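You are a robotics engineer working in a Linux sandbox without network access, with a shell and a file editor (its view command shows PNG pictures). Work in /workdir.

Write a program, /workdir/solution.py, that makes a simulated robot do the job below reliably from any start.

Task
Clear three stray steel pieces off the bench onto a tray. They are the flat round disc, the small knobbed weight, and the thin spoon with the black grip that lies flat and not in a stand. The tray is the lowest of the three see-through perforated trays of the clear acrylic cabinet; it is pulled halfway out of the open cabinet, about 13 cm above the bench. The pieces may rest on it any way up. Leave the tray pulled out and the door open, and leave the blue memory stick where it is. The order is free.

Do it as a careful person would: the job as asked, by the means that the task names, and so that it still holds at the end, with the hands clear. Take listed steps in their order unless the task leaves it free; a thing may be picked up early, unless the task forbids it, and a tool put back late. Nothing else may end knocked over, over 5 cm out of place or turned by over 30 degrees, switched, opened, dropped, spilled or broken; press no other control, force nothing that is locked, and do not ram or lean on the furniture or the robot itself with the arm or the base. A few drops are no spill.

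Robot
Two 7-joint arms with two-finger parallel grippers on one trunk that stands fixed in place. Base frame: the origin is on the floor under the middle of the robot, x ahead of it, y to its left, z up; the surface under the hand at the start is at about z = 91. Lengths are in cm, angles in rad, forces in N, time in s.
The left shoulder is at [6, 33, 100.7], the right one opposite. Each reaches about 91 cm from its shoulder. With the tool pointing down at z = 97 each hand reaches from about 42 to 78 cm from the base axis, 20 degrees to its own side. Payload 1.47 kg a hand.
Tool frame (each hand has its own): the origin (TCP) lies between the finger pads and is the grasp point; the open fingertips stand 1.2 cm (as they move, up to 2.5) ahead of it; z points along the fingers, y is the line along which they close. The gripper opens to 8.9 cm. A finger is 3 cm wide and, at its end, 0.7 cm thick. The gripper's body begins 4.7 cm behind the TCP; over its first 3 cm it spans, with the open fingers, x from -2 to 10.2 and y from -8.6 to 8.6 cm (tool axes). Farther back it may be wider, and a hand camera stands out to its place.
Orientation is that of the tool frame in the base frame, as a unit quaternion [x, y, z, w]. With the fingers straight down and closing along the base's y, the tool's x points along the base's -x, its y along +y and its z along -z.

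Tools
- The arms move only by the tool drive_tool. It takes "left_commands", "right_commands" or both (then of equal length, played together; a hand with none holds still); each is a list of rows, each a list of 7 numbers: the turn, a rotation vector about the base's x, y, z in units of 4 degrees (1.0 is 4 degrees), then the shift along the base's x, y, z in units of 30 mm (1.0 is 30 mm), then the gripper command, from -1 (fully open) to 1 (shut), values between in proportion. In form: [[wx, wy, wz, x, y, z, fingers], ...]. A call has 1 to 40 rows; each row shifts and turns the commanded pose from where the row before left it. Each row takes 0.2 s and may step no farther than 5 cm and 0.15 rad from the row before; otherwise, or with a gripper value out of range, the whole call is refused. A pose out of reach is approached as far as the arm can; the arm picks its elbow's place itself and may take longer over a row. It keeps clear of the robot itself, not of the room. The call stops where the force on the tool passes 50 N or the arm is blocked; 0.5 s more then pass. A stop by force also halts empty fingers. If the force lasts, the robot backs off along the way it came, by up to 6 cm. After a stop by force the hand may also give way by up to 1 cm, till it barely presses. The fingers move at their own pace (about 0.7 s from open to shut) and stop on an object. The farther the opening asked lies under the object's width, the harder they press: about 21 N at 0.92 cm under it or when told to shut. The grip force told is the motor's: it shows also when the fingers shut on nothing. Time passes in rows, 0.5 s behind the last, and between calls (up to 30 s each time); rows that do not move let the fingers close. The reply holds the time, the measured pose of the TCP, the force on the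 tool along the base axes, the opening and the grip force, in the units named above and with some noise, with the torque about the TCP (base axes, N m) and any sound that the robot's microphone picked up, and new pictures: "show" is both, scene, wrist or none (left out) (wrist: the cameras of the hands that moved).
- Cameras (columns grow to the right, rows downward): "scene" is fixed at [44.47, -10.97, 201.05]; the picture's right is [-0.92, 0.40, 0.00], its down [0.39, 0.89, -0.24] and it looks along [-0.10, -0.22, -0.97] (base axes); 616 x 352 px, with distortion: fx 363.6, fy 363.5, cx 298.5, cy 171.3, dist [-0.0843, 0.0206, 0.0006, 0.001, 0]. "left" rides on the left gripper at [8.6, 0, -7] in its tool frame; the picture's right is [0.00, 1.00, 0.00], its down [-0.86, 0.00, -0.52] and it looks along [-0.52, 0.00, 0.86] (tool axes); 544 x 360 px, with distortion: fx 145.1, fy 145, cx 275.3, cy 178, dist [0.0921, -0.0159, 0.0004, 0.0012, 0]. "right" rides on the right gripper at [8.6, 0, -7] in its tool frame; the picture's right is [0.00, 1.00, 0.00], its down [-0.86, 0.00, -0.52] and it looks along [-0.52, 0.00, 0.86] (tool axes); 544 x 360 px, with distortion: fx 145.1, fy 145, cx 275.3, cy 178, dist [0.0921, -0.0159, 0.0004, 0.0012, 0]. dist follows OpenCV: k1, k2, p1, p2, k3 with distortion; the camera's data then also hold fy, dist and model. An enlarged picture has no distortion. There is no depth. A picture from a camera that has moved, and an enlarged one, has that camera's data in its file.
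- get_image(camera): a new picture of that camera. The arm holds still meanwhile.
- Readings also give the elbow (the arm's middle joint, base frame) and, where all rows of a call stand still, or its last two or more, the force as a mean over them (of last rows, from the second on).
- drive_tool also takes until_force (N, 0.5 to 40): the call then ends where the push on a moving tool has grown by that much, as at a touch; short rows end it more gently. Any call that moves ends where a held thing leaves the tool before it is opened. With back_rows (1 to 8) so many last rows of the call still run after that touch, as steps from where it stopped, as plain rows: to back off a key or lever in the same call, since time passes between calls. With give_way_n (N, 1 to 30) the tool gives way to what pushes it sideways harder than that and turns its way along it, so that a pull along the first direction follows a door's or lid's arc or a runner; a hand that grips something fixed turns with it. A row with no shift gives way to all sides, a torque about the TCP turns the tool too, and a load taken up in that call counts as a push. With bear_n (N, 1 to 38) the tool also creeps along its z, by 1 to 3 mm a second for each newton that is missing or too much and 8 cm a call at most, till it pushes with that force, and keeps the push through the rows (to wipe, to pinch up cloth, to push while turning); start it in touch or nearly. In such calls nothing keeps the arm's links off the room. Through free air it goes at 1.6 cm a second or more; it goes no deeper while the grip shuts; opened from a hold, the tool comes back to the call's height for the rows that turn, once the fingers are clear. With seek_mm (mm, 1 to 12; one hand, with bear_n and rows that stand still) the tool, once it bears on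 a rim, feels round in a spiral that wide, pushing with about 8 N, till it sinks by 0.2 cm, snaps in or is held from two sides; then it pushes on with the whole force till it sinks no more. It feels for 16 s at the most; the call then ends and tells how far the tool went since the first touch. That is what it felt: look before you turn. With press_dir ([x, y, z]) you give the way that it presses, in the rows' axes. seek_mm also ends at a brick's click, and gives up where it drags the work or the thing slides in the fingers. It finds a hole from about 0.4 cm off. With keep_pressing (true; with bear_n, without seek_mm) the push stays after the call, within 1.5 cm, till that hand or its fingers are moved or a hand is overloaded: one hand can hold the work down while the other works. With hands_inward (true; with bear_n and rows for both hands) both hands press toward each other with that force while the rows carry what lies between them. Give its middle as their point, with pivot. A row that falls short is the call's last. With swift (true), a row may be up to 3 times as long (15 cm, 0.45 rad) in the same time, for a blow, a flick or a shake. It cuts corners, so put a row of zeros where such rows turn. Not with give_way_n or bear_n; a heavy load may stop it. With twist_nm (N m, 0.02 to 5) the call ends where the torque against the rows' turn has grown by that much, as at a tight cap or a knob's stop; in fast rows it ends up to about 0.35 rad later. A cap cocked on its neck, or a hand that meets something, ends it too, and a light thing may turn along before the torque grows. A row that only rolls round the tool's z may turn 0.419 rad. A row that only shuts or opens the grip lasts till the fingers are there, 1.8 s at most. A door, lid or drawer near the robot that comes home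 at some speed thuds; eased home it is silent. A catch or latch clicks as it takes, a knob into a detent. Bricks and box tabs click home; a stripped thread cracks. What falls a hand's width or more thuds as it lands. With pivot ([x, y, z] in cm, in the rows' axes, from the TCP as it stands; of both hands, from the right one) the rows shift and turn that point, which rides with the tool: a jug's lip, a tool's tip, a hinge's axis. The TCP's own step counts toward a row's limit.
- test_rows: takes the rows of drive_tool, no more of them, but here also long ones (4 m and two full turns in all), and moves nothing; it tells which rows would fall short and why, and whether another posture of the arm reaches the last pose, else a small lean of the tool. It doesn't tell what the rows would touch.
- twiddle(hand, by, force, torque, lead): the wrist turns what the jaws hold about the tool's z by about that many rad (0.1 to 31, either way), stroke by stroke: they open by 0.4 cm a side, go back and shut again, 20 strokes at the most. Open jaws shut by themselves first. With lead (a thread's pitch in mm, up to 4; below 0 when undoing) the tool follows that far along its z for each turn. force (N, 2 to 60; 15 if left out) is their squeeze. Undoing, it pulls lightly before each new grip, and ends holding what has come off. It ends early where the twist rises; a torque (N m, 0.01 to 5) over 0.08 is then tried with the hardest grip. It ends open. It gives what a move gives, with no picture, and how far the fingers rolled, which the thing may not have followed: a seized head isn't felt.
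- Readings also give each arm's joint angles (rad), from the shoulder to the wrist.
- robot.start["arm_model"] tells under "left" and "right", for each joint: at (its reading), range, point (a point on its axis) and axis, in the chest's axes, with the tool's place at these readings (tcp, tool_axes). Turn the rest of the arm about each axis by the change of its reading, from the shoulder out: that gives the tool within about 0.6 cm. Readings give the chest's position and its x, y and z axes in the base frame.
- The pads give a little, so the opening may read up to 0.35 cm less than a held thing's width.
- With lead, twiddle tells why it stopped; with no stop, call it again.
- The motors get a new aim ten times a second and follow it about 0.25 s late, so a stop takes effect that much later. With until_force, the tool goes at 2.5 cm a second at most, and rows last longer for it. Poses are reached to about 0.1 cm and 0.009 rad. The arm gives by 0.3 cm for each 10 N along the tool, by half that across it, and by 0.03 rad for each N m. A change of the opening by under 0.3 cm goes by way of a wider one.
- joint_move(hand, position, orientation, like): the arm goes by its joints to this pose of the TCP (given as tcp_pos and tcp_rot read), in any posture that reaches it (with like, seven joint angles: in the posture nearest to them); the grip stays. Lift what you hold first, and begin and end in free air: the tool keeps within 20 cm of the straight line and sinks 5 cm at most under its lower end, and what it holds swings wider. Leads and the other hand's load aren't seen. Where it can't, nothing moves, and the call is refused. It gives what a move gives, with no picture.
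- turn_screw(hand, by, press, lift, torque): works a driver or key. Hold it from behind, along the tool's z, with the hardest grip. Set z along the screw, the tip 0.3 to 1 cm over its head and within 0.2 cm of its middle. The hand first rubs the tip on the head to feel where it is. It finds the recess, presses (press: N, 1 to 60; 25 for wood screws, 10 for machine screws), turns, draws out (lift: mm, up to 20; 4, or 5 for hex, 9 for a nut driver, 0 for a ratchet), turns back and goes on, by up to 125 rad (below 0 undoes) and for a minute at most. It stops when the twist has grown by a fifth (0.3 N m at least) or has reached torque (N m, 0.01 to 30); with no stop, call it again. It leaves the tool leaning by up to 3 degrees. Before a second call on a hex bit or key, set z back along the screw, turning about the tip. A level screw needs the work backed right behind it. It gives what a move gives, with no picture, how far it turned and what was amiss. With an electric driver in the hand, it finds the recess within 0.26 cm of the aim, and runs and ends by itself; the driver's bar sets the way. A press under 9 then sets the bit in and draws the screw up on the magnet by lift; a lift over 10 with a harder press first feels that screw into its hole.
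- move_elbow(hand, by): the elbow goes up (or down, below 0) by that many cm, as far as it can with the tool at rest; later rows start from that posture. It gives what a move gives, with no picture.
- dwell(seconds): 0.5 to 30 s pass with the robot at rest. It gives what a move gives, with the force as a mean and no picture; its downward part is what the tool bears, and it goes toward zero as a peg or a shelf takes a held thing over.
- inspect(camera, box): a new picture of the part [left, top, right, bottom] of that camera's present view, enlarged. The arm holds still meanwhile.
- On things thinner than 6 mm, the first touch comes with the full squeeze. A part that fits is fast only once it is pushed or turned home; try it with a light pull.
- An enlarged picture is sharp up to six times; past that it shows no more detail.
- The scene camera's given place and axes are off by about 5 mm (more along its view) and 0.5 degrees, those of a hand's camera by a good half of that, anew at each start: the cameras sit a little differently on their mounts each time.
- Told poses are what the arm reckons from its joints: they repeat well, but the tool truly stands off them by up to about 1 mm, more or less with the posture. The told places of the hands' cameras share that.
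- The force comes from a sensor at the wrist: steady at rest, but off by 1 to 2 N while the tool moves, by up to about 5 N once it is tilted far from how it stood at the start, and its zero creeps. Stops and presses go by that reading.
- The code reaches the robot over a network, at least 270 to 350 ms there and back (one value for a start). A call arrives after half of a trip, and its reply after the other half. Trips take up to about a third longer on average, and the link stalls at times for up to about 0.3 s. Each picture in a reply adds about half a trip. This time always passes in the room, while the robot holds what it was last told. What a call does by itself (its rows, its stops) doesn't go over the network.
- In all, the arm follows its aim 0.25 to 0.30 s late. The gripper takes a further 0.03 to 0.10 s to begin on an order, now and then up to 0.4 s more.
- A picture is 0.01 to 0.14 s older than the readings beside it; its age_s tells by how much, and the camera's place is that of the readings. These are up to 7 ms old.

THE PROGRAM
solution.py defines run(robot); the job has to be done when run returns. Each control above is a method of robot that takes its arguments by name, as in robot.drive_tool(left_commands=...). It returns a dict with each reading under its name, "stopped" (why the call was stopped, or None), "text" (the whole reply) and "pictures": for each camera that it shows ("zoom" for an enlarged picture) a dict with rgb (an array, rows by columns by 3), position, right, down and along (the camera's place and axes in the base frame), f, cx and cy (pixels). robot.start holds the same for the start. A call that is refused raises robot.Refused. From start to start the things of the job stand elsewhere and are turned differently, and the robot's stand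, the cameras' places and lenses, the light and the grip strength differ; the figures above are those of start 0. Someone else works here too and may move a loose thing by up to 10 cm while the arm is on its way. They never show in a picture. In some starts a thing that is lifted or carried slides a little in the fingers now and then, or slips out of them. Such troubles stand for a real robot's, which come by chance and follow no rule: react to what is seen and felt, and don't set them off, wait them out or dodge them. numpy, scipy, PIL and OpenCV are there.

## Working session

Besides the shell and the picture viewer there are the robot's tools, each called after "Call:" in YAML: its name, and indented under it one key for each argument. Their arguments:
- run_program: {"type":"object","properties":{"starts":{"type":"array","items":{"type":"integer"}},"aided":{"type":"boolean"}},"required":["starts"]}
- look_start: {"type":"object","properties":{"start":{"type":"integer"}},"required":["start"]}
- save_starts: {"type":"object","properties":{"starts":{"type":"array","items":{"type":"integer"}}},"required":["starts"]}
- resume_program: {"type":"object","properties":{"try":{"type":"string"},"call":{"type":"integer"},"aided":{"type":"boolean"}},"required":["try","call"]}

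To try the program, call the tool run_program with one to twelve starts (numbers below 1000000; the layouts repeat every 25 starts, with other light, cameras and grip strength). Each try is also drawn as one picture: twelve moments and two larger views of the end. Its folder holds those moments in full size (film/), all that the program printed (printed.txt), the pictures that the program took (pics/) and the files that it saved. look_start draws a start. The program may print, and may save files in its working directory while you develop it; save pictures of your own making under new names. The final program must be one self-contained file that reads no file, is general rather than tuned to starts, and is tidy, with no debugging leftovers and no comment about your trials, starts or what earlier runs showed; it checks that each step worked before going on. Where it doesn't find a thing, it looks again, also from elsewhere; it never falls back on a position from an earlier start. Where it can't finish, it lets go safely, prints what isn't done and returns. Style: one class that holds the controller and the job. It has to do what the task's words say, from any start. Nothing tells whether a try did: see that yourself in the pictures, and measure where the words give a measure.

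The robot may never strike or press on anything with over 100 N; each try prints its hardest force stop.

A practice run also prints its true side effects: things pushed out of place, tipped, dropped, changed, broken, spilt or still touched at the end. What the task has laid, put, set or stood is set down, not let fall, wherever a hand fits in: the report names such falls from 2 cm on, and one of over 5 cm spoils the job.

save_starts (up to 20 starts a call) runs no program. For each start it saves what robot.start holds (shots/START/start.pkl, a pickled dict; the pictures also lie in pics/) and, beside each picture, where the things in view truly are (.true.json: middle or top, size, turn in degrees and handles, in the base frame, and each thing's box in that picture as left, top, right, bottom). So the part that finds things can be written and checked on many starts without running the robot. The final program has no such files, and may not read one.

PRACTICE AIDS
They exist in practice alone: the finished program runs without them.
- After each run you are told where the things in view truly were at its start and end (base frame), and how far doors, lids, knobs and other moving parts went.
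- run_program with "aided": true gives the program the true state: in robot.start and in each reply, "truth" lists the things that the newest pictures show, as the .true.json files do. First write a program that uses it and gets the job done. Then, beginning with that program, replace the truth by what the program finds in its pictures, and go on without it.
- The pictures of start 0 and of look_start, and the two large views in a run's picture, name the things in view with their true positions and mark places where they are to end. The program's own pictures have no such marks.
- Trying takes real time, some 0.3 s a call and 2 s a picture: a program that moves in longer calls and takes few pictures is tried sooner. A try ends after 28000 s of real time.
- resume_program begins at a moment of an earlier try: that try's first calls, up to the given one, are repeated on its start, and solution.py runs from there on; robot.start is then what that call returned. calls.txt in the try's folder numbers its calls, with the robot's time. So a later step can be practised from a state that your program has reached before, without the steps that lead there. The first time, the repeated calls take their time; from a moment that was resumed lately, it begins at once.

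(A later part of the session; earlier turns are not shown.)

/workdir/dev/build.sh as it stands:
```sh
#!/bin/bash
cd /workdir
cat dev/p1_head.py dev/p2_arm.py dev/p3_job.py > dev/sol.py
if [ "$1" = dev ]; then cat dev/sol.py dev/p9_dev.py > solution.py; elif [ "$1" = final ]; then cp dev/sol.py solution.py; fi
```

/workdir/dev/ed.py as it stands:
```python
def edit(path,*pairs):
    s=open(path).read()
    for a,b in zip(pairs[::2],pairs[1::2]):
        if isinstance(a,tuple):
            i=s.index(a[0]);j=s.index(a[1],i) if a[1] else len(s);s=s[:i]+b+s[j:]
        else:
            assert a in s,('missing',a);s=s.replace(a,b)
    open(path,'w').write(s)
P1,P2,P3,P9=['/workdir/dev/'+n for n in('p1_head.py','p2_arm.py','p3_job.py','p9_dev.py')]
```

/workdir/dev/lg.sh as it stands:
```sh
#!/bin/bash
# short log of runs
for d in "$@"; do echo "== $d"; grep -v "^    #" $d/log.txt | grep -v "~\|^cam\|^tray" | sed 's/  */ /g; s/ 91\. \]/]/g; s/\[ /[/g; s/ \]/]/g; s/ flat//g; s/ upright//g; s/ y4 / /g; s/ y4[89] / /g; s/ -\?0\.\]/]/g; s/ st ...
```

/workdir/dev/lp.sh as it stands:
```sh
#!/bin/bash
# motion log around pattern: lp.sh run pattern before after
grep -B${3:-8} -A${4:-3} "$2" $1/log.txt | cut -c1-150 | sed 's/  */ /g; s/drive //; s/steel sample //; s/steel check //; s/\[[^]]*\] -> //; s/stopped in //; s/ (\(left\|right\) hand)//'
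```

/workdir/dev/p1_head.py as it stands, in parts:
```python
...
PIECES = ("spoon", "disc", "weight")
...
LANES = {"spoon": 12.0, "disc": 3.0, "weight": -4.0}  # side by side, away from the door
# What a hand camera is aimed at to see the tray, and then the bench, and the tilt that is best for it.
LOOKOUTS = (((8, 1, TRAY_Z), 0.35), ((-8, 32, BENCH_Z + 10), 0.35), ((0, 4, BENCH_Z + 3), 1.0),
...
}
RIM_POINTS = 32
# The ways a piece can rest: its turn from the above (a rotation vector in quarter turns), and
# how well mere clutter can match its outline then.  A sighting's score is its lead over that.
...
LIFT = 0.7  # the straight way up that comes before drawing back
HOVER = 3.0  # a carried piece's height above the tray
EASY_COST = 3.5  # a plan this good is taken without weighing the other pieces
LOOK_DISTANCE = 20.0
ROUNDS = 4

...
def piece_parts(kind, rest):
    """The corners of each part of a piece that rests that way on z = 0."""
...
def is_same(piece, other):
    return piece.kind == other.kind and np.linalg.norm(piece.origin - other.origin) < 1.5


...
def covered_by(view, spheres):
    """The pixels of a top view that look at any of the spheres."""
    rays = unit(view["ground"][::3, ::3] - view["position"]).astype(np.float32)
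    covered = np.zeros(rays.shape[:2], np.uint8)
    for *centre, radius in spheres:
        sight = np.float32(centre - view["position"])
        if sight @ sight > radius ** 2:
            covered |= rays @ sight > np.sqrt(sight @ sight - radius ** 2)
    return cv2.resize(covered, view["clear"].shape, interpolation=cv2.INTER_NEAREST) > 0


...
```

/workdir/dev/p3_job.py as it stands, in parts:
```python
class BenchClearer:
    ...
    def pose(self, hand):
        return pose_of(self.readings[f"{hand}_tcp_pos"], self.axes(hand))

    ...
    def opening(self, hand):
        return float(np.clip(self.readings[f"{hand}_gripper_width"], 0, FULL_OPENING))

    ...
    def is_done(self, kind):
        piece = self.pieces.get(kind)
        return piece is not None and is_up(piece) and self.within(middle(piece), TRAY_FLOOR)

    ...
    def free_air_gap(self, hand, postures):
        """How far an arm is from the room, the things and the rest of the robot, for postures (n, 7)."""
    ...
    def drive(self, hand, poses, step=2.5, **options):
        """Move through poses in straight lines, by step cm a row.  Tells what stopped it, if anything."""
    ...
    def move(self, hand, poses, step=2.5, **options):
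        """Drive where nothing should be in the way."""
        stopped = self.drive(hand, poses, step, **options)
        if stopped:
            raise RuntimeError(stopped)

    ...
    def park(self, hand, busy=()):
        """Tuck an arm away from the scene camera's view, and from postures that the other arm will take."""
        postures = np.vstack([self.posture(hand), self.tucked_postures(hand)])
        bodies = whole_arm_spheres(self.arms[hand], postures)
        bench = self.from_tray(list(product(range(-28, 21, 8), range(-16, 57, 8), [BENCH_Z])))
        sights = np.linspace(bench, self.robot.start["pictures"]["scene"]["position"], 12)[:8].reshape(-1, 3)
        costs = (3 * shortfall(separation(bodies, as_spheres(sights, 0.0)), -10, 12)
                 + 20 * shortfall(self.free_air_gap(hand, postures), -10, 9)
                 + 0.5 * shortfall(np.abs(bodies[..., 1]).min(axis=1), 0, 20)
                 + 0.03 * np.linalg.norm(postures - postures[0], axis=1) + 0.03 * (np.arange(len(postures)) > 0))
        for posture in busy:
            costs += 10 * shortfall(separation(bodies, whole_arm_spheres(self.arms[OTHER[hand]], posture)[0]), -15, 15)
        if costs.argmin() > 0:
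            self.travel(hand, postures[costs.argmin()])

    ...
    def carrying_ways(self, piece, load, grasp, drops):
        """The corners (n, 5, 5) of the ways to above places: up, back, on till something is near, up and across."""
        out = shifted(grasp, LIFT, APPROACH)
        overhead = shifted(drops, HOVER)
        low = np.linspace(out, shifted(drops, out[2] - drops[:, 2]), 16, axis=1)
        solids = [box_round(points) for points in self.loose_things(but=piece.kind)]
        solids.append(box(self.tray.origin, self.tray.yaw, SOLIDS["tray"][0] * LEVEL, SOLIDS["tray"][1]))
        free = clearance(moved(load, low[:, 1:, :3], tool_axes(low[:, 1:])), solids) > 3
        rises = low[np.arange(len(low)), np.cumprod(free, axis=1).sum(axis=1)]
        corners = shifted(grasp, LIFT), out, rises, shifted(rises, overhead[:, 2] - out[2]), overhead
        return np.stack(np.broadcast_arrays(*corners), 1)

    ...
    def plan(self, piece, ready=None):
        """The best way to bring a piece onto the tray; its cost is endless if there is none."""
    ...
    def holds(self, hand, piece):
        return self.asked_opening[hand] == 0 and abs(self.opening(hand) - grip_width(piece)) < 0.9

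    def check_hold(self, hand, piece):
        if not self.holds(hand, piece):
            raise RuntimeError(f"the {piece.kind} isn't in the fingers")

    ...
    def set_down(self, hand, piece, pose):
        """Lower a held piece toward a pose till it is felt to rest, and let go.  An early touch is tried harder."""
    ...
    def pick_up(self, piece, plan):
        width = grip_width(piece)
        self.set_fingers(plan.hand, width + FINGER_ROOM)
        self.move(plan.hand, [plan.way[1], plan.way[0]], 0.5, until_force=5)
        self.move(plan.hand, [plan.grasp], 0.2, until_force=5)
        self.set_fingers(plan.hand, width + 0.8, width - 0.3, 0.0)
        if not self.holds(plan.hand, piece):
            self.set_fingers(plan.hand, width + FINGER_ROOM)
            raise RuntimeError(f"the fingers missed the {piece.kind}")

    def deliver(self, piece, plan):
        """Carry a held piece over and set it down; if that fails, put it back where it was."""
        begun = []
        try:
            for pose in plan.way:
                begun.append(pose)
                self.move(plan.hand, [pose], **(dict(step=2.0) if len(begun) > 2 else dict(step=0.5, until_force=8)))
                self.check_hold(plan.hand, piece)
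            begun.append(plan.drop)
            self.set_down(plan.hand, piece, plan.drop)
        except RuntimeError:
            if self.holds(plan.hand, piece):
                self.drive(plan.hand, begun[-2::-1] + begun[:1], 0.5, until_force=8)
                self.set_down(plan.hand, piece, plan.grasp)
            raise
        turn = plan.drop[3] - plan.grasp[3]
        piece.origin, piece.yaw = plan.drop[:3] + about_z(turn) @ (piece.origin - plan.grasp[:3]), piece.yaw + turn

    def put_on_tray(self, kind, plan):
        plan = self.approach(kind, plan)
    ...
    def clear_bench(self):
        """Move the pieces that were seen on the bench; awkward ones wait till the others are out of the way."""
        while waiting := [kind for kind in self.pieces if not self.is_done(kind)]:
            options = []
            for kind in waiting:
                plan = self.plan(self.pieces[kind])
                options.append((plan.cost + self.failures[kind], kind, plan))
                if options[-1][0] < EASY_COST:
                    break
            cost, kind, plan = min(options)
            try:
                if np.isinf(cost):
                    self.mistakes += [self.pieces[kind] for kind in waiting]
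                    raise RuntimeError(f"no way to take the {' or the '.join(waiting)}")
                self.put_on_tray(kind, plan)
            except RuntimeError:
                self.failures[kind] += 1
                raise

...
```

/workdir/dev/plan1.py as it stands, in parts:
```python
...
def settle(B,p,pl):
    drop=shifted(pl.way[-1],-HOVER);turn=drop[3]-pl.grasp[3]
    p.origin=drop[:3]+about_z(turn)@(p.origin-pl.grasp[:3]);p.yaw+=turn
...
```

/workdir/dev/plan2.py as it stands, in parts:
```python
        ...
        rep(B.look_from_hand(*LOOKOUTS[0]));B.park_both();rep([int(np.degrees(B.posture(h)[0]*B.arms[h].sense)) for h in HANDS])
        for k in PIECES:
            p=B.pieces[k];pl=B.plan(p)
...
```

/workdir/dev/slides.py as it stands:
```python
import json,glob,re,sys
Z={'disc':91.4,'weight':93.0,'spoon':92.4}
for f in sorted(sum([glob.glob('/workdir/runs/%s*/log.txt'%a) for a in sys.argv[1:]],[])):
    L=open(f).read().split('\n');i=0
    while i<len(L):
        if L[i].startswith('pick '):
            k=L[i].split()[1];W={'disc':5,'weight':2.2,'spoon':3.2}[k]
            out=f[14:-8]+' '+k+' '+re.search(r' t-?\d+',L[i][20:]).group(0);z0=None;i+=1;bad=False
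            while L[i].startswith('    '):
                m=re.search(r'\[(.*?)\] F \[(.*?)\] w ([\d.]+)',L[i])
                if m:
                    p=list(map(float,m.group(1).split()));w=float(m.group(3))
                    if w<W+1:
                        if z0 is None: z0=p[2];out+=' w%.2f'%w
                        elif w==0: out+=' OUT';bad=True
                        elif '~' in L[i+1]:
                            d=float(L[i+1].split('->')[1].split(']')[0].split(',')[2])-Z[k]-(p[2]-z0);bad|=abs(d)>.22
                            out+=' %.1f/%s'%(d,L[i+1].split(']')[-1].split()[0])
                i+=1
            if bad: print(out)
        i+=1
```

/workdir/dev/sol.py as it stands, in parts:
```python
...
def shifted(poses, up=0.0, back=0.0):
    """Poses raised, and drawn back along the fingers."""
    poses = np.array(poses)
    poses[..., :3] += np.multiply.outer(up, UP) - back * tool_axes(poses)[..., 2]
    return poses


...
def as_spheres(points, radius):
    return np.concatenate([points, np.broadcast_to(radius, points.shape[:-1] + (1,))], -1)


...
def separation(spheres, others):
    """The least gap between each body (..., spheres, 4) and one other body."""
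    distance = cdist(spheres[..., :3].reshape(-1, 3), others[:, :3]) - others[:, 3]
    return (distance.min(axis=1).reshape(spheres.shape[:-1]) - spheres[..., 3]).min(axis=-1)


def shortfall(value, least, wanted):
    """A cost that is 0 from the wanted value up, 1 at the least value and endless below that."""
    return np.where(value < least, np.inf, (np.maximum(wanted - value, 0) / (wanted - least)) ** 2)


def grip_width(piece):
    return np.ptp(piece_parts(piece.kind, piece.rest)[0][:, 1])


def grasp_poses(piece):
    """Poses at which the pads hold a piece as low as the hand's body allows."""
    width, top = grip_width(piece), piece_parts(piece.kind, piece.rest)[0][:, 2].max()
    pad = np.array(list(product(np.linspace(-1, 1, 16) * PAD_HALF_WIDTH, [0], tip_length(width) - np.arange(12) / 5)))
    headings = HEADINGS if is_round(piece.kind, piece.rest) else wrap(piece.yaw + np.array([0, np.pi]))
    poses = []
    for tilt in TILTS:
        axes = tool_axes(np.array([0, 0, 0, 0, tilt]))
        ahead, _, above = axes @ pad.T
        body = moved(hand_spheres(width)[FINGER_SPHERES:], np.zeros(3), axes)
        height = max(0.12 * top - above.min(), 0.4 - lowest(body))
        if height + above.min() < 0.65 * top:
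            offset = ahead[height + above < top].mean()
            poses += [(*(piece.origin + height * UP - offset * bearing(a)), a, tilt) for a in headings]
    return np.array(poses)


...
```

```bash
cd /workdir/dev && cat > /tmp/ed1.py <<'E'
import sys;sys.path.insert(0,'/workdir/dev')
from ed import *
edit(P1,'''    """The pixels of a top view that look at any of the spheres."""''','''    """The pixels of a top view that look at any of the spheres, but for the camera's own."""''',
'if sight @ sight > radius ** 2:','if sight @ sight > (radius + 3) ** 2:',
'piece.origin - other.origin) < 1.5','piece.origin - other.origin) < 2.0',
'RIM_POINTS = 32','RIM_POINTS = 32\nDISC_RIM = 0.35  # above this height the disc tapers',
'HOVER = 3.0  # a carried piece\'s height above the tray','HOVER = {"spoon": 4.2, "disc": 3.0, "weight": 3.0}  # a carried piece\'s height above the tray')
edit(P2,'''    width, top = grip_width(piece), piece_parts(piece.kind, piece.rest)[0][:, 2].max()
''','''    width = grip_width(piece)
    top = DISC_RIM if piece.kind == "disc" else piece_parts(piece.kind, piece.rest)[0][:, 2].max()
''','max(0.12 * top - above.min(),','max(0.14 * top - 0.08 - above.min(),')
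edit(P3,'shifted(drops, HOVER)','shifted(drops, HOVER[piece.kind])',
'''        costs = (3 * shortfall(separation(bodies, as_spheres(sights, 0.0)), -10, 12)
''','''        passages = [self.free_air_gap(hand, between) for between in np.linspace(postures[0], postures, 8)[2:-1]]
        costs = (3 * shortfall(separation(bodies, as_spheres(sights, 0.0)), -10, 12)
                 + 8 * shortfall(np.min(passages, axis=0), -10, 3)
''',
('    def deliver','        turn = plan.drop[3]'),'''    def deliver(self, piece, plan):
        """Carry a held piece over and set it down; if that fails, or the grip has gone bad, put it back."""
        hand, gripped = plan.hand, self.opening(plan.hand)
        passed = 0
        try:
            for corners, pace in ((2, dict(step=0.5, until_force=8)), (1, {}), (2, {})):
                if abs(self.opening(hand) - gripped) > 0.3:
                    raise RuntimeError(f"the {piece.kind} has slid in the fingers")
                self.move(hand, plan.way[passed:passed + corners], **pace)
                self.check_hold(hand, piece)
                passed += corners
            self.set_down(hand, piece, plan.drop)
        except RuntimeError:
            if self.holds(hand, piece):
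                passed += passed == 3 and self.pose(hand)[2] > plan.way[3, 2] - 1
                self.drive(hand, plan.way[:max(passed, 1)][::-1], 0.5, until_force=8)
                self.set_down(hand, piece, plan.grasp)
            raise
''')
edit('/workdir/dev/plan1.py','drop=shifted(pl.way[-1],-HOVER)','drop=pl.drop')
E
python3 /tmp/ed1.py && sed -n '/def drive/,/def move/p' p3_job.py
```

```text
    def drive(self, hand, poses, step=2.5, **options):
        """Move through poses in straight lines, by step cm a row.  Tells what stopped it, if anything."""
        path = [self.pose(hand)]
        path[0][3] = poses[0][3] + wrap(path[0][3] - poses[0][3])
        for pose in poses:
            way = pose - path[-1]
            count = 1 + int(max(np.linalg.norm(way[:3]), 20 * np.linalg.norm(way[3:])) / step)
            path += list(np.linspace(path[-1], pose, count + 1)[1:])
        path = np.array(path + path[-1:])
        axes = np.concatenate([[self.axes(hand)], tool_axes(path[1:])])
        turns = Rotation.from_matrix(axes[1:] @ axes[:-1].mT).as_rotvec(degrees=True)
        fingers = np.full(len(turns), 1 - 2 * self.asked_opening[hand] / FULL_OPENING)
        rows = np.column_stack([turns / 4, np.diff(path[:, :3], axis=0) / 3, fingers])
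        for part in np.array_split(rows, 1 + len(rows) // 40):
            stopped = self.call("drive_tool", **{f"{hand}_commands": part.tolist()}, **options)["stopped"]
            if stopped:
                return stopped
        if np.linalg.norm((self.pose(hand) - path[-1])[:3]) > 1.0:
            raise RuntimeError(f"the {hand} arm fell short of its aim")
        return None

    def move(self, hand, poses, step=2.5, **options):
```

```bash
cd /workdir/dev && cat > /tmp/ed1.py <<'E'
import sys;sys.path.insert(0,'/workdir/dev')
from ed import *
edit(P3,
('    def deliver','        turn = plan.drop[3]'),'''    def put_back(self, piece, plan):
        """Take a held piece back along its way, and set it down where it was."""
        way = np.vstack([plan.way, plan.drop])
        offsets = np.linspace(way[:-1], way[1:], 20) - self.pose(plan.hand)
        leg = np.linalg.norm(offsets[..., :3], axis=-1).min(axis=0).argmin()
        self.drive(plan.hand, way[leg::-1], 0.5, until_force=8)
        self.set_down(plan.hand, piece, plan.grasp)

    def deliver(self, piece, plan):
        """Carry a held piece over and set it down; if that fails, or the grip has gone bad, put it back."""
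        hand, gripped = plan.hand, self.opening(plan.hand)
        try:
            self.move(hand, plan.way[:2], 0.5, until_force=8)
            for stretch in (plan.way[1:3], plan.way[2:]):
                if abs(self.opening(hand) - gripped) > 0.3:
                    raise RuntimeError(f"the {piece.kind} has slid in the fingers")
                self.move(hand, stretch)
            self.check_hold(hand, piece)
            self.set_down(hand, piece, plan.drop)
        except RuntimeError:
            if self.holds(hand, piece):
                self.put_back(piece, plan)
            raise
''')
edit(P1,'ROUNDS = 4','ROUNDS = 6')
E
python3 /tmp/ed1.py && ./build.sh dev && export OMP_NUM_THREADS=1 OPENBLAS_NUM_THREADS=1 && (python3 plan2.py 10 9 0 11 17 3 12 > /tmp/o1 & python3 plan2.py 14 18 24 13 15 21 6 > /tmp/o2; wait; cat /tmp/o1 /tmp/o2)
```

```text
10 [11, 10] r0/20 n6 g8 | [14, 15] n1 g8 | sl1.7 n4 g4 | dl1.9 n3 g4 | wl0.7 n6 g5 | r0/20 n5 g5 |  n1 g8 | 13s
9 [8, 6] l0/32 n9 g6 | [15, 45] n4 g6 | sl1.8 n4 g5 | dl2.3 n4 g3 | wl0.6 n8 g4 | l0/32 n1 g8 |  n2 g9 | 16s
0 [11, 10] r0/20 n5 g8 | [0, -30] n2 g8 | sr2.9 n4 g6 | dr3.5 n4 g3 | wr2.1 n5 g4 | r0/20 n3 g7 |  n2 g8 | 17s
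11 [11, 8] r0/20 n6 g8 | [30, 60] n2 g8 | sr1.7 n4 g6 | dr2.5 n2 g3 | wr0.6 n4 g4 | r0/20 n1 g7 |  n2 g8 | 14s
17 [11, -1] l0/54 n7 g-1 | [-15, -14] n3 g4 | sr4.8 n4 g6 | dr5.8 n3 g3 | wr3.7 n4 g4 | l0/54 n6 g4 |  n3 g4 | 28s
3 [11, 9] r0/20 n4 g8 | [0, 29] n2 g8 | sr1.1 n2 g6 | dr1.2 n4 g3 | wr0.7 n4 g3 | r0/20 n2 g4 |  n2 g8 | 8s
12 [11, 11] r0/32 n6 g10 | [0, 29] n2 g8 | sl1.7 n2 g4 | dr1.9 n4 g3 | wr1.5 n4 g5 | r0/32 n1 g8 |  n2 g8 | 19s
14 [10, 10] r0/20 n6 g8 | [15, 30] n2 g8 | sr1.7 n1 g6 | dl1.8 n4 g3 | wl1.4 n4 g3 | r0/20 n4 g4 |  n2 g8 | 13s
18 [10, 4] l0/32 n9 g4 | [30, 45] n3 g6 | sl1.8 n7 g5 | dl2.1 n3 g3 | wl1.2 n4 g5 | l0/32 n5 g5 |  n3 g6 | 17s
24 [11, 9] r0/20 n5 g8 | [0, -29] n2 g8 | sr2.9 n4 g6 | dr3.7 n4 g3 | wr1.0 n3 g4 | r0/20 n1 g5 |  n2 g8 | 13s
13 [11, 11] r0/32 n6 g10 | [0, 15] n1 g3 | sl2.1 n2 g4 | dl1.2 n3 g4 | wr1.0 n4 g6 | r0/32 n1 g9 |  n1 g3 | 17s
15 [9, 9] r0/54 n6 g9 | [60, 0] n2 g10 | sl1.8 n3 g4 | dl2.1 n3 g4 | wl1.8 n4 g3 | r0/54 n7 g4 |  n2 g10 | 13s
21 [11, 4] l0/54 n10 g4 | [-15, 0] n5 g4 | sr4.8 n1 g6 | dr6.4 n3 g3 | wr5.6 n3 g3 | l0/54 n8 g4 |  n5 g4 | 13s
6 [10, 11] r0/32 n6 g10 | [0, 30] n2 g5 | sl1.7 n2 g4 | dl1.8 n3 g4 | wl1.9 n2 g3 | r0/32 n5 g4 |  n2 g5 | 13s
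```

```bash
cd /workdir/dev && grep -c "def put_back" p3_job.py && cat > /tmp/ed1.py <<'E'
import sys;sys.path.insert(0,'/workdir/dev')
from ed import *
edit(P3,'[kind for kind in self.pieces if not self.is_done(kind)]:','[kind for kind in LANES if kind in self.pieces and not self.is_done(kind)]:')
edit(P1,'EASY_COST = 3.5','EASY_COST = 1.5',('LANES = ','# What a hand camera'),'LANES = {"weight": -4.0, "disc": 3.0, "spoon": 12.0}  # side by side, filled from the door\'s side\n')
edit('/workdir/dev/plan2.py','for k in PIECES:','for k in LANES:')
E
python3 /tmp/ed1.py && ./build.sh dev && python3 -c "import sol"
```

```text
1
```

Call:
run_program:
  starts: [2,4,5,7,8,11,12,14,16,19]
  aided: true

```text
start 2: the program ran to its end; ended at 229 s after 107 calls; force stops 0; side effects: none; picture: runs/013_start2/film.png
truly, at the start (base frame, cm): powder spoon middle [53.0, -3.0, 92.4], turned 91.0 degrees; lower acrylic shelf top [82.2, -8.4, 104.2], turned -94.0 degrees; steel sample disc middle [50.7, 10.0, 91.4], turned 53.0 degrees; steel check weight middle [66.4, 2.9, 93.0], turned 102.0 degrees; acrylic cabinet door middle [60.5, -28.9, 116.3], turned to 100.0 degrees (shut 0.0, open 100.0)
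truly, at the end (base frame, cm): powder spoon middle [75.0, 2.6, 105.6], turned -173.0 degrees; lower acrylic shelf top [82.2, -8.4, 104.2], turned -94.0 degrees; steel sample disc middle [72.9, -4.7, 104.6], turned 49.0 degrees; steel check weight middle [70.0, -12.1, 106.2], turned 98.0 degrees
truly, parts that move: acrylic cabinet door turns from 0 (shut) to 100 (open) degrees: 100 at the start, 100 to 100 on the way, 100 at the end; lower acrylic tray slides from 0 (shut) to 170 (open) mm: 170 at the start, 170 to 170 on the way, 170 at the end; top acrylic tray slides from 0 (shut) to 170 (open) mm: 0 at the start, 0 to 0 on the way, 0 at the end; middle acrylic tray slides from 0 (shut) to 170 (open) mm: 0 at the start, 0 to 0 on the way, 0 at the end; balance power key slides from 0 (shut) to 2 (open) mm: -0 at the start, -0 to -0 on the way, -0 at the end; balance front door slides from 0 (shut) to 160 (open) mm: 0 at the start, 0 to 0 on the way, 0 at the end; balance tare key slides from 0 (shut) to 2 (open) mm: -0 at the start, -0 to -0 on the way, -0 at the end
All three pieces are on the tray.

start 4: the program ran to its end; ended at 214 s after 104 calls; force stops 0; side effects: none; picture: runs/013_start4/film.png
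truly, at the start (base frame, cm): powder spoon middle [58.0, 2.0, 92.4], turned 91.0 degrees; lower acrylic shelf top [87.2, -3.4, 104.2], turned -94.0 degrees; steel sample disc middle [58.0, 26.6, 91.4], turned -139.0 degrees; steel check weight middle [68.8, 4.8, 93.0], turned -73.0 degrees; acrylic cabinet door middle [65.5, -23.9, 116.3], turned to 100.0 degrees (shut 0.0, open 100.0)
truly, at the end (base frame, cm): powder spoon middle [79.7, 7.6, 105.6], turned -173.0 degrees; lower acrylic shelf top [87.2, -3.4, 104.2], turned -94.0 degrees; steel sample disc middle [77.7, 0.3, 104.6], turned -158.0 degrees; steel check weight middle [77.2, -7.1, 106.2], turned -78.0 degrees; acrylic cabinet door middle [65.5, -23.9, 116.3], turned to 100.0 degrees (shut 0.0, open 100.0)
truly, parts that move: acrylic cabinet door turns from 0 (shut) to 100 (open) degrees: 100 at the start, 100 to 100 on the way, 100 at the end; lower acrylic tray slides from 0 (shut) to 170 (open) mm: 170 at the start, 170 to 170 on the way, 170 at the end; middle acrylic tray slides from 0 (shut) to 170 (open) mm: 0 at the start, 0 to 0 on the way, 0 at the end; top acrylic tray slides from 0 (shut) to 170 (open) mm: 0 at the start, 0 to 0 on the way, 0 at the end; green water tap turns from 0 (shut) to 180 (open) degrees: 0 at the start, 0 to 0 on the way, 0 at the end; balance power key slides from 0 (shut) to 2 (open) mm: -0 at the start, -0 to -0 on the way, -0 at the end; balance tare key slides from 0 (shut) to 2 (open) mm: -0 at the start, -0 to -0 on the way, -0 at the end
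All three pieces are on the tray.

start 5: the program ran to its end; ended at 218 s after 100 calls; force stops 0; side effects: none; picture: runs/013_start5/film.png
truly, at the start (base frame, cm): powder spoon middle [58.0, 2.0, 92.4], turned 91.0 degrees; lower acrylic shelf top [87.2, -3.4, 104.2], turned -94.0 degrees; steel sample disc middle [64.7, 36.1, 91.4], turned -148.0 degrees; steel check weight middle [53.2, 25.8, 93.0], turned 111.0 degrees; acrylic cabinet door middle [65.5, -23.9, 116.3], turned to 100.0 degrees (shut 0.0, open 100.0)
truly, at the end (base frame, cm): powder spoon middle [79.8, 7.5, 105.6], turned -173.0 degrees; lower acrylic shelf top [87.2, -3.4, 104.2], turned -94.0 degrees; steel sample disc middle [77.8, 0.2, 104.6], turned 147.0 degrees; steel check weight middle [77.3, -7.3, 106.2], turned 77.0 degrees; acrylic cabinet door middle [65.5, -23.9, 116.3], turned to 100.0 degrees (shut 0.0, open 100.0)
truly, parts that move: acrylic cabinet door turns from 0 (shut) to 100 (open) degrees: 100 at the start, 100 to 100 on the way, 100 at the end; lower acrylic tray slides from 0 (shut) to 170 (open) mm: 170 at the start, 170 to 170 on the way, 170 at the end; middle acrylic tray slides from 0 (shut) to 170 (open) mm: 0 at the start, 0 to 0 on the way, 0 at the end; top acrylic tray slides from 0 (shut) to 170 (open) mm: 0 at the start, 0 to 0 on the way, 0 at the end; green water tap turns from 0 (shut) to 180 (open) degrees: 0 at the start, 0 to 0 on the way, 0 at the end; balance power key slides from 0 (shut) to 2 (open) mm: -0 at the start, -0 to -0 on the way, -0 at the end
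All three pieces are on the tray.

start 7: the program ran to its end; ended at 391 s after 177 calls; force stops 0; side effects: none; picture: runs/013_start7/film.png
truly, at the start (base frame, cm): powder spoon middle [58.0, 2.0, 92.4], turned 91.0 degrees; lower acrylic shelf top [87.2, -3.4, 104.2], turned -94.0 degrees; steel sample disc middle [65.6, 32.1, 91.4], turned 156.0 degrees; steel check weight middle [49.6, 31.7, 93.0], turned 13.0 degrees; acrylic cabinet door middle [65.5, -23.9, 116.3], turned to 100.0 degrees (shut 0.0, open 100.0)
truly, at the end (base frame, cm): powder spoon middle [79.9, 7.6, 105.6], turned -174.0 degrees; lower acrylic shelf top [87.2, -3.4, 104.2], turned -94.0 degrees; steel sample disc middle [75.4, -2.0, 104.6], turned -166.0 degrees; steel check weight middle [77.2, -7.1, 106.2], turned 26.0 degrees; acrylic cabinet door middle [65.5, -23.9, 116.3], turned to 100.0 degrees (shut 0.0, open 100.0)
truly, parts that move: acrylic cabinet door turns from 0 (shut) to 100 (open) degrees: 100 at the start, 100 to 100 on the way, 100 at the end; lower acrylic tray slides from 0 (shut) to 170 (open) mm: 170 at the start, 170 to 170 on the way, 170 at the end; middle acrylic tray slides from 0 (shut) to 170 (open) mm: 0 at the start, 0 to 0 on the way, 0 at the end; top acrylic tray slides from 0 (shut) to 170 (open) mm: 0 at the start, 0 to 0 on the way, 0 at the end; balance power key slides from 0 (shut) to 2 (open) mm: -0 at the start, -0 to -0 on the way, -0 at the end; green water tap turns from 0 (shut) to 180 (open) degrees: 0 at the start, 0 to 0 on the way, 0 at the end; balance front door slides from 0 (shut) to 160 (open) mm: 0 at the start, 0 to 0 on the way, 0 at the end; balance tare key slides from 0 (shut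) to 2 (open) mm: -0 at the start, -0 to -0 on the way, -0 at the end
Looking again: the fingers missed the disc
Looking again: stopped in row 13 (left hand): the held thing left the tool; the commanded pose is now the measured one
All three pieces are on the tray.

start 8: the program ran to its end; ended at 381 s after 165 calls; force stops 0; side effects: none; picture: runs/013_start8/film.png
truly, at the start (base frame, cm): powder spoon middle [53.0, -3.0, 92.4], turned 91.0 degrees; lower acrylic shelf top [82.2, -8.4, 104.2], turned -94.0 degrees; steel sample disc middle [61.2, 13.4, 91.4], turned 106.0 degrees; steel check weight middle [44.3, 23.0, 93.0], turned -4.0 degrees; acrylic cabinet door middle [60.5, -28.9, 116.3], turned to 100.0 degrees (shut 0.0, open 100.0)
truly, at the end (base frame, cm): powder spoon middle [74.8, 2.6, 105.6], turned -174.0 degrees; lower acrylic shelf top [82.2, -8.4, 104.2], turned -94.0 degrees; steel sample disc middle [70.6, -4.4, 104.6], turned 177.0 degrees; steel check weight middle [72.3, -12.2, 106.2], turned 15.0 degrees; acrylic cabinet door middle [60.5, -28.9, 116.3], turned to 100.0 degrees (shut 0.0, open 100.0)
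truly, parts that move: acrylic cabinet door turns from 0 (shut) to 100 (open) degrees: 100 at the start, 100 to 100 on the way, 100 at the end; lower acrylic tray slides from 0 (shut) to 170 (open) mm: 170 at the start, 170 to 170 on the way, 170 at the end; top acrylic tray slides from 0 (shut) to 170 (open) mm: 0 at the start, 0 to 0 on the way, 0 at the end; middle acrylic tray slides from 0 (shut) to 170 (open) mm: 0 at the start, 0 to 0 on the way, 0 at the end; balance power key slides from 0 (shut) to 2 (open) mm: -0 at the start, -0 to -0 on the way, -0 at the end; green water tap turns from 0 (shut) to 180 (open) degrees: 0 at the start, 0 to 0 on the way, 0 at the end; balance calibrate key slides from 0 (shut) to 2 (open) mm: -0 at the start, -0 to -0 on the way, -0 at the end; balance print key slides from 0 (shut) to 2 (open) mm: -0 at the start, -0 to -0 on the way, -0 at the end
Looking again: the fingers missed the disc
Looking again: stopped in row 6 (left hand): the held thing left the tool; the commanded pose is now the measured one
All three pieces are on the tray.

start 11: the program ran to its end; ended at 320 s after 157 calls; force stops 0; side effects: none; picture: runs/013_start11/film.png
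truly, at the start (base frame, cm): powder spoon middle [43.0, -18.0, 92.4], turned 91.0 degrees; lower acrylic shelf top [72.2, -23.4, 104.2], turned -94.0 degrees; steel sample disc middle [60.0, -2.8, 91.4], turned -168.0 degrees; steel check weight middle [49.6, -2.2, 93.0], turned 41.0 degrees; acrylic cabinet door middle [50.5, -43.9, 116.3], turned to 100.0 degrees (shut 0.0, open 100.0); blue memory stick middle [58.0, 7.8, 91.5], turned -90.0 degrees
truly, at the end (base frame, cm): powder spoon middle [60.9, -14.4, 105.6], turned 13.0 degrees; lower acrylic shelf top [72.2, -23.4, 104.2], turned -94.0 degrees; steel sample disc middle [67.1, -19.8, 104.6], turned -141.0 degrees; steel check weight middle [60.1, -26.9, 106.2], turned -24.0 degrees
truly, parts that move: acrylic cabinet door turns from 0 (shut) to 100 (open) degrees: 100 at the start, 100 to 100 on the way, 100 at the end; balance front door slides from 0 (shut) to 160 (open) mm: 0 at the start, 0 to 0 on the way, 0 at the end; balance power key slides from 0 (shut) to 2 (open) mm: -0 at the start, -0 to -0 on the way, -0 at the end; lower acrylic tray slides from 0 (shut) to 170 (open) mm: 170 at the start, 170 to 170 on the way, 170 at the end; top acrylic tray slides from 0 (shut) to 170 (open) mm: 0 at the start, 0 to 0 on the way, 0 at the end; middle acrylic tray slides from 0 (shut) to 170 (open) mm: 0 at the start, 0 to 0 on the way, 0 at the end; green water tap turns from 0 (shut) to 180 (open) degrees: 0 at the start, 0 to 0 on the way, 0 at the end; balance tare key slides from 0 (shut) to 2 (open) mm: -0 at the start, -0 to -0 on the way, -0 at the end
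Looking again: stopped in row 14 (left hand): the held thing left the tool; the commanded pose is now the measured one
Looking again: the spoon isn't where it should be
All three pieces are on the tray.

start 12: the program ran to its end; ended at 226 s after 110 calls; force stops 0; side effects: none; picture: runs/013_start12/film.png
truly, at the start (base frame, cm): powder spoon middle [53.0, -8.0, 92.4], turned 91.0 degrees; lower acrylic shelf top [82.2, -13.4, 104.2], turned -94.0 degrees; steel sample disc middle [46.3, 36.1, 91.4], turned -8.0 degrees; steel check weight middle [59.5, 19.6, 93.0], turned -101.0 degrees; acrylic cabinet door middle [60.5, -33.9, 116.3], turned to 100.0 degrees (shut 0.0, open 100.0)
truly, at the end (base frame, cm): powder spoon middle [74.9, -2.2, 105.6], turned -173.0 degrees; lower acrylic shelf top [82.2, -13.4, 104.2], turned -94.0 degrees; steel sample disc middle [75.0, -9.6, 104.6], turned -12.0 degrees; steel check weight middle [70.1, -16.9, 106.2], turned 166.0 degrees; acrylic cabinet door middle [60.5, -33.9, 116.3], turned to 100.0 degrees (shut 0.0, open 100.0)
truly, parts that move: acrylic cabinet door turns from 0 (shut) to 100 (open) degrees: 100 at the start, 100 to 100 on the way, 100 at the end; lower acrylic tray slides from 0 (shut) to 170 (open) mm: 170 at the start, 170 to 170 on the way, 170 at the end; top acrylic tray slides from 0 (shut) to 170 (open) mm: 0 at the start, 0 to 0 on the way, 0 at the end; middle acrylic tray slides from 0 (shut) to 170 (open) mm: 0 at the start, 0 to 0 on the way, 0 at the end; balance power key slides from 0 (shut) to 2 (open) mm: -0 at the start, -0 to -0 on the way, -0 at the end; balance tare key slides from 0 (shut) to 2 (open) mm: -0 at the start, -0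 to -0 on the way, -0 at the end; green water tap turns from 0 (shut) to 180 (open) degrees: 0 at the start, 0 to 0 on the way, 0 at the end; balance front door slides from 0 (shut) to 160 (open) mm: 0 at the start, 0 to 0 on the way, 0 at the end
All three pieces are on the tray.

start 14: the program ran to its end; ended at 419 s after 171 calls; force stops 0; side effects: none; picture: runs/013_start14/film.png
truly, at the start (base frame, cm): powder spoon middle [43.0, -18.0, 92.4], turned 91.0 degrees; lower acrylic shelf top [72.2, -23.4, 104.2], turned -94.0 degrees; steel sample disc middle [67.7, 1.0, 91.4], turned 4.0 degrees; steel check weight middle [54.3, -19.9, 93.0], turned 92.0 degrees; blue memory stick middle [58.0, 7.8, 91.5], turned -90.0 degrees; acrylic cabinet door middle [50.5, -43.9, 116.3], turned to 100.0 degrees (shut 0.0, open 100.0); lower acrylic tray middle [71.4, -23.4, 103.9], slid to 17.0 (shut 0.0, open 17.0)
truly, at the end (base frame, cm): powder spoon middle [61.1, -14.4, 105.6], turned 55.0 degrees; lower acrylic shelf top [72.2, -23.4, 104.2], turned -94.0 degrees; steel sample disc middle [67.2, -20.0, 104.6], turned 47.0 degrees; steel check weight middle [62.6, -27.5, 106.2], turned 73.0 degrees; acrylic cabinet door middle [50.5, -43.9, 116.3], turned to 100.0 degrees (shut 0.0, open 100.0); balance front door middle [64.2, 57.0, 109.9], slid to 0.0 (shut 0.0, open 16.0)
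truly, parts that move: acrylic cabinet door turns from 0 (shut) to 100 (open) degrees: 100 at the start, 100 to 100 on the way, 100 at the end; lower acrylic tray slides from 0 (shut) to 170 (open) mm: 170 at the start, 170 to 170 on the way, 170 at the end; balance front door slides from 0 (shut) to 160 (open) mm: 0 at the start, 0 to 0 on the way, 0 at the end; balance power key slides from 0 (shut) to 2 (open) mm: -0 at the start, -0 to -0 on the way, -0 at the end; top acrylic tray slides from 0 (shut) to 170 (open) mm: 0 at the start, 0 to 0 on the way, 0 at the end; middle acrylic tray slides from 0 (shut) to 170 (open) mm: 0 at the start, 0 to 0 on the way, 0 at the end; balance tare key slides from 0 (shut) to 2 (open) mm: -0 at the start, -0 to -0 on the way, -0 at the end; balance calibrate key slides from 0 (shut) to 2 (open) mm: -0 at the start, -0 to -0 on the way, -0 at the end
Looking again: the fingers missed the disc
Looking again: no way to take the weight
Looking again: the weight isn't where it should be
All three pieces are on the tray.

start 16: the program ran to its end; ended at 360 s after 169 calls; force stops 0; side effects: none; picture: runs/013_start16/film.png
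truly, at the start (base frame, cm): powder spoon middle [58.0, 2.0, 92.4], turned 91.0 degrees; lower acrylic shelf top [87.2, -3.4, 104.2], turned -94.0 degrees; steel sample disc middle [66.1, 18.2, 91.4], turned 46.0 degrees; steel check weight middle [51.3, 10.7, 93.0], turned -110.0 degrees; acrylic cabinet door middle [65.5, -23.9, 116.3], turned to 100.0 degrees (shut 0.0, open 100.0)
truly, at the end (base frame, cm): powder spoon middle [79.7, 7.5, 105.6], turned -174.0 degrees; lower acrylic shelf top [87.2, -3.4, 104.2], turned -94.0 degrees; steel sample disc middle [75.5, -2.2, 104.6], turned -3.0 degrees; steel check weight middle [77.1, -7.3, 106.2], turned -98.0 degrees; acrylic cabinet door middle [65.5, -23.9, 116.3], turned to 100.0 degrees (shut 0.0, open 100.0)
truly, parts that move: acrylic cabinet door turns from 0 (shut) to 100 (open) degrees: 100 at the start, 100 to 100 on the way, 100 at the end; lower acrylic tray slides from 0 (shut) to 170 (open) mm: 170 at the start, 170 to 170 on the way, 170 at the end; middle acrylic tray slides from 0 (shut) to 170 (open) mm: 0 at the start, 0 to 0 on the way, 0 at the end; top acrylic tray slides from 0 (shut) to 170 (open) mm: 0 at the start, 0 to 0 on the way, 0 at the end; balance power key slides from 0 (shut) to 2 (open) mm: -0 at the start, -0 to -0 on the way, -0 at the end; balance tare key slides from 0 (shut) to 2 (open) mm: -0 at the start, -0 to -0 on the way, -0 at the end; balance calibrate key slides from 0 (shut) to 2 (open) mm: -0 at the start, -0 to -0 on the way, -0 at the end; balance print key slides from 0 (shut) to 2 (open) mm: -0 at the start, -0 to -0 on the way, -0 at the end
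Looking again: stopped in row 12 (left hand): the held thing left the tool; the commanded pose is now the measured one
Looking again: stopped in row 13 (left hand): the held thing left the tool; the commanded pose is now the measured one
All three pieces are on the tray.

start 19: the program ran to its end; ended at 1197 s after 399 calls; force stops 0; side effects: check weight was dropped, not set down; steel check weight was let fall 6 cm into its place; picture: runs/013_start19/film.png
truly, at the start (base frame, cm): powder spoon middle [58.0, -3.0, 92.4], turned 91.0 degrees; lower acrylic shelf top [87.2, -8.4, 104.2], turned -94.0 degrees; steel sample disc middle [50.2, 5.1, 91.4], turned 84.0 degrees; steel check weight middle [71.0, 31.2, 93.0], turned -114.0 degrees; acrylic cabinet door middle [65.5, -28.9, 116.3], turned to 100.0 degrees (shut 0.0, open 100.0)
truly, at the end (base frame, cm): powder spoon middle [79.9, 2.9, 105.6], turned -173.0 degrees; lower acrylic shelf top [87.2, -8.4, 104.2], turned -94.0 degrees; steel sample disc middle [77.6, -4.4, 104.6], turned 79.0 degrees; steel check weight middle [70.7, 21.6, 92.1], turned -173.0 degrees; acrylic cabinet door middle [65.5, -28.9, 116.3], turned to 100.0 degrees (shut 0.0, open 100.0)
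truly, parts that move: acrylic cabinet door turns from 0 (shut) to 100 (open) degrees: 100 at the start, 100 to 100 on the way, 100 at the end; lower acrylic tray slides from 0 (shut) to 170 (open) mm: 170 at the start, 170 to 170 on the way, 170 at the end; top acrylic tray slides from 0 (shut) to 170 (open) mm: 0 at the start, 0 to 0 on the way, 0 at the end; middle acrylic tray slides from 0 (shut) to 170 (open) mm: 0 at the start, 0 to 0 on the way, 0 at the end; balance power key slides from 0 (shut) to 2 (open) mm: -0 at the start, -0 to -0 on the way, -0 at the end; balance tare key slides from 0 (shut) to 2 (open) mm: -0 at the start, -0 to -0 on the way, -0 at the end; balance calibrate key slides from 0 (shut) to 2 (open) mm: -0 at the start, -0 to -0 on the way, -0 at the end; balance print key slides from 0 (shut) to 2 (open) mm: -0 at the start, -0 to -0 on the way, -0 at the end
Looking again: stopped in row 10 (left hand): the held thing left the tool; the commanded pose is now the measured one
Looking again: no way to take the weight
Looking again: no way to take the weight
Looking again: no way to take the weight
Looking again: no way to take the weight
Looking again: the weight isn't where it should be
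Not done: not seen on the tray: weight.
```

```bash
cd /workdir; python3 dev/slides.py 013; dev/lg.sh runs/013_start19 | cut -c1-210 | head -24; dev/lg.sh runs/013_start14 | cut -c1-210; dev/lp.sh runs/013_start11 "pick spoon" 0 22
```

```text
013_start11 weight  t15 w2.17 0.0/0 0.0/1 -0.2/0 -0.2/0
013_start11 disc  t55 w4.90 OUT OUT
013_start11 spoon  t-15 w3.19 -0.4/87 -0.3/87 -0.4/87 -0.4/87
013_start16 weight  t45 w2.16 0.1/1 -0.2/1 -0.7/1 -0.7/0
013_start16 disc  t45 w4.91 OUT OUT
013_start16 disc  t45 w4.91 OUT OUT
013_start19 weight  t45 w2.20 -1.4/0 OUT
013_start19 spoon  t55 w3.19 -0.0/90 0.0/90 -0.9/83 -0.8/84
013_start7 spoon  t55 w3.20 -0.5/85 -0.5/85 -1.0/81 -0.9/82 -0.9/85
013_start7 disc  t45 w4.92 OUT OUT
013_start7 disc  t45 w4.92 -0.0/0 0.1/0 -0.4/0 -0.4/0
013_start8 weight  t45 w2.20 -0.1/2 -0.2/1 -0.3/1 -0.3/1
013_start8 disc  t30 w4.97 -0.4/0 OUT OUT
== runs/013_start19
v1 v2 v3 refined 0.70 [0.4 1.3] shelf [16.97 -0.11 104.2] -4.0
identify 18s spoon [-12. -1.7] y94 s0.53 err[0.1 0.1] | disc [-20.7 11.1] y3 s0.99 err[0.1 0.3] | weight [-2.1 38.3] y3 s0.29 err[-0.1 0.]
v4 close weight [-1.7 38.2] y3 s0.30 err[0.2 -0.1]
pick weight left cost 0.8 h-41>-30 t45
TROUBLE stopped in row 10 (left hand): the held thing left the tool; the commanded pose is now the measured one
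v5 v6 refined 0.68 [0.34 1.53] shelf [17.05 -0.27 104.2] -4.2
identify 15s spoon [-12.1 -1.7] y94 s0.59 err[0. 0.3] | disc [-20.8 10.8] s1.00 err[0.1 0.3] | weight [1.7 28.2] s0.10 err[3.3 -0.5 0.9]
v7 identify 19s spoon [-12.1 -1.7] y94 s0.59 err[0. 0.3] | disc [-20.8 10.8] s1.44 err[0.1 0.3] | weight [1.7 28.2] s0.10 err[3.3 -0.5 0.9]
v8 identify 24s spoon [-12.1 -1.7] y94 s0.85 err[0. 0.3] | disc [-20.8 10.8] s1.75 err[0.1 0.3] | weight [1.7 28.2] s0.10 err[3.3 -0.5 0.9]
v9 identify 27s spoon [-12.1 -1.7] y94 s1.10 err[0. 0.3] | disc [-20.8 10.8] s2.20 err[0.1 0.3] | weight [1.7 28.2] s0.10 err[3.3 -0.5 0.9]
v10 identify 24s spoon [-12.1 -1.7] y94 s1.10 err[0. 0.3] | disc [-20.8 10.8] s2.20 err[0.1 0.3] | weight [1.6 29.6] s0.31 err[3.3 0.9 0.9]
v11 close disc [-20.6 10.4] s0.46 err[0.2 -0.1]
pick disc left cost 0.9 h-11>-15 t45
v12 close disc [7.4 2.9 104.2] s0.44 err[0.2 -0.1]
v13 close spoon [-12.1 -2.1] y93 s0.35 err[0. -0.1]
pick spoon left cost 1.8 h-86>0 t55
v14 close spoon [14.1 10.5 104.2] y-179 s0.41 err[0.2 0.]
TROUBLE no way to take the weight
v15 v16 refined 0.60 [0.46 1.29] shelf [16.91 -0.04 104.2] -4.2
identify 12s spoon [14. 10.8 104.2] y-179 s0.63 err[0.2 0.] | disc [7.2 3.2 104.2] s0.96 err[0.1 -0.1] | weight [1.8 28.2] s0.05 err[3.4 -0.8 0.9]
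v17 identify 15s spoon [14. 10.8 104.2] y-179 s0.63 err[0.2 0.] | disc [7.2 3.2 104.2] s1.30 err[0.1 -0.1] | weight [1.8 28.2] s0.08 err[3.4 -0.8 0.9]
v18 identify 18s spoon [13.8 10.5 104.2] y177 s0.91 err[-0.1 -0.] | disc [7.2 3.2 104.2] s1.59 err[0.1 -0.1] | weight [1.8 28.2] s0.08 err[3.4 -0.8 0.9]
v19 identify 16s spoon [13.8 10.5 104.2] y177 s0.91 err[-0.1 -0.] | disc [7.2 3.2 104.2] s1.59 err[0.1 -0.1] | weight [1.8 28.2] s0.08 err[3.4 -0.8 0.9]
== runs/013_start14
v1 v2 v3 refined 0.67 [-0.39 -0.89] shelf [16.88 0.1 104.2] -4.0
identify 16s spoon [-12. -1.6] y92 s0.54 err[0.4 -0.] | disc [11.1 23.9] y3 s0.77 err[0.4 -0.3] | weight [1. 29.4] y3 s0.15 err[4.1 26.8]
v4 close disc [10.8 24.1] y3 s0.44 err[0.1 -0.1]
pick disc left cost 0.8 h-56>-60 t45
TROUBLE the fingers missed the disc
v5 v6 refined 0.67 [-0.39 -0.84] shelf [16.89 0.02 104.2] -3.9
identify 12s spoon [-12. -1.5] y92 s0.56 err[0.3 0.] | disc [17.2 23.8] y3 s0.73 err[0.4 -0.2] | weight [1.1 29.4] y3 s0.15 err[4.1 26.9]
v7 close spoon [-12.3 -1.4] y93 s0.26 err[0. 0.2]
pick spoon right cost 1.8 h94>-90 t-15
v8 close spoon [5.2 13.4 104.2] y-89 s0.26 err[-0. 0.1]
v9 close disc [16.9 23.9] y3 s0.46 err[0.1 -0.1]
v10 close disc [16.9 23.9] y3 s0.44 err[0.1 -0.1]
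pick disc left cost 3.6 h-56>-15 t55
v11 close disc [11.8 3. 104.2] y3 s0.30 err[0.1 -0.1]
TROUBLE no way to take the weight
v12 v13 refined 0.63 [-0.33 -1.06] shelf [16.82 0.21 104.2] -4.0
identify 13s spoon [5.4 13.3 104.2] y-89 s0.70 err[0.3 -0.1] | disc [11.9 3.1 104.2] y3 s1.03 err[0.3 -0.2] | weight [1. 29.3] y3 s0.07 err[4.2 26.6]
v14 identify 16s spoon [5.4 13.3 104.2] y-89 s1.00 err[0.3 -0.1] | disc [11.9 3.1 104.2] y3 s1.03 err[0.3 -0.2] | weight [-1.1 2.] y3 s0.17 err[0.2 -0.5]
v15 close weight [-1.4 2.4] y3 s0.23 err[-0.1 -0.]
pick weight right cost 1.4 h169>150 t-45
v16 TROUBLE the weight isn't where it should be
v17 v18 refined 0.64 [-0.39 -1.06] shelf [16.87 0.21 104.2] -4.0
identify 15s spoon [5.4 13.4 104.2] y-89 s0.71 err[0.2 -0.1] | disc [11.9 3.1 104.2] y3 s1.02 err[0.2 -0.2] | weight [7.8 -4.7 104.2] y3 s0.36 err[0.2 -0.1]
end real 787 cpu 189 sim 413
pick spoon right cost 1.7 h93>-90 t-15 [ 42.86 -22.61 94.1 ] [ 61.22 -9.9 107.3 ]
 #89 t184.8 r 20 5 [ 42.83 -22.61 94.9 1.56 -0.26] F [-0.2, 0.0, 0.0] w 6.0 
 #90 t186.8 r 5 5 [ 42.88 -22.61 94.11 1.56 -0.26] F [-0.1, 0.1, 0.5] w 6.0 
 #91 t189.2 r 3 [ 43.01 -22.62 94.13 1.56 -0.26] F [-0.5, 0.7, 2.3] w 3.19 
 #92 t194.3 r 21 8 [ 42.83 -20.3 103.4 1.56 -0.26] F [0.0, 0.3, 0.0] w 3.19 
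 ~ powder spoon [42.9, -15.7, 101.3] 87 90.0
 #93 t196.4 r 6 [ 45.32 -18.9 103.45 1.14 -0.26] F [0.1, -0.6, -0.1] w 3.19 
 ~ powder spoon [47.2, -14.7, 101.4] 87 67.0
 #94 t203.1 r 29 [ 61.18 -9.91 111.49 -1.63 -0.26] F [-0.1, -0.4, 0.3] w 3.19 
 ~ powder spoon [60.9, -14.4, 109.4] 87 -94.0
 #95 t208.4 r 27 2.5 [ 61.18 -9.95 107.55 -1.64 -0.26] F [-0.3, -0.4, 0.7] w 3.19 row 23: the force on the tool c
 ~ powder spoon [60.9, -14.4, 105.4] 87 -94.0
 #96 t210.1 r 2 [ 61.18 -9.95 107.54 -1.64 -0.26] F [-0.3, -0.4, 0.4] w 6.0 
 #97 t215.4 r 22 8 [ 61. -12.13 116.98 -1.64 -0.26] F [-0.5, -0.7, 0.0] w 6.0 
 view 10 right 1
TROUBLE the spoon isn't where it should be
 #100 t218.6 r 1 [ 60.99 -12.13 116.98 -1.64 -0.26] F [-0.5, -0.6, 0.1] w 8.89 
 #101 t220.3 joint r 0 [ 53.34 -10.42 121.45 -1.06 -0.36] F [-0.6, -0.7, 0.4] w 8.89 dq0.01 
 #102 t222.1 joint r 0 [ 44.03 -7.38 124.05 -0.45 -0.28] F [-0.2, -0.5, 0.5] w 8.89 dq0.18 
 #103 t223.9 joint r 0 [ 56.3 -21.3 123. -0.06 0.35] F [-0.2, -0.3, 0.0] w 8.89 dq0.08 
 view 11 right 2
 #109 t229.6 joint r 0 [ 35.82 -11.24 118.68 1.13 0.11] F [-0.2, -0.4, 0.4] w 8.89 dq0.04 
 #110 t231.6 joint r 0 [ 17.51 -13.13 110.72 2.34 0. ] F [0.0, 0.2, 0.2] w 8.89 dq0.01 
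```

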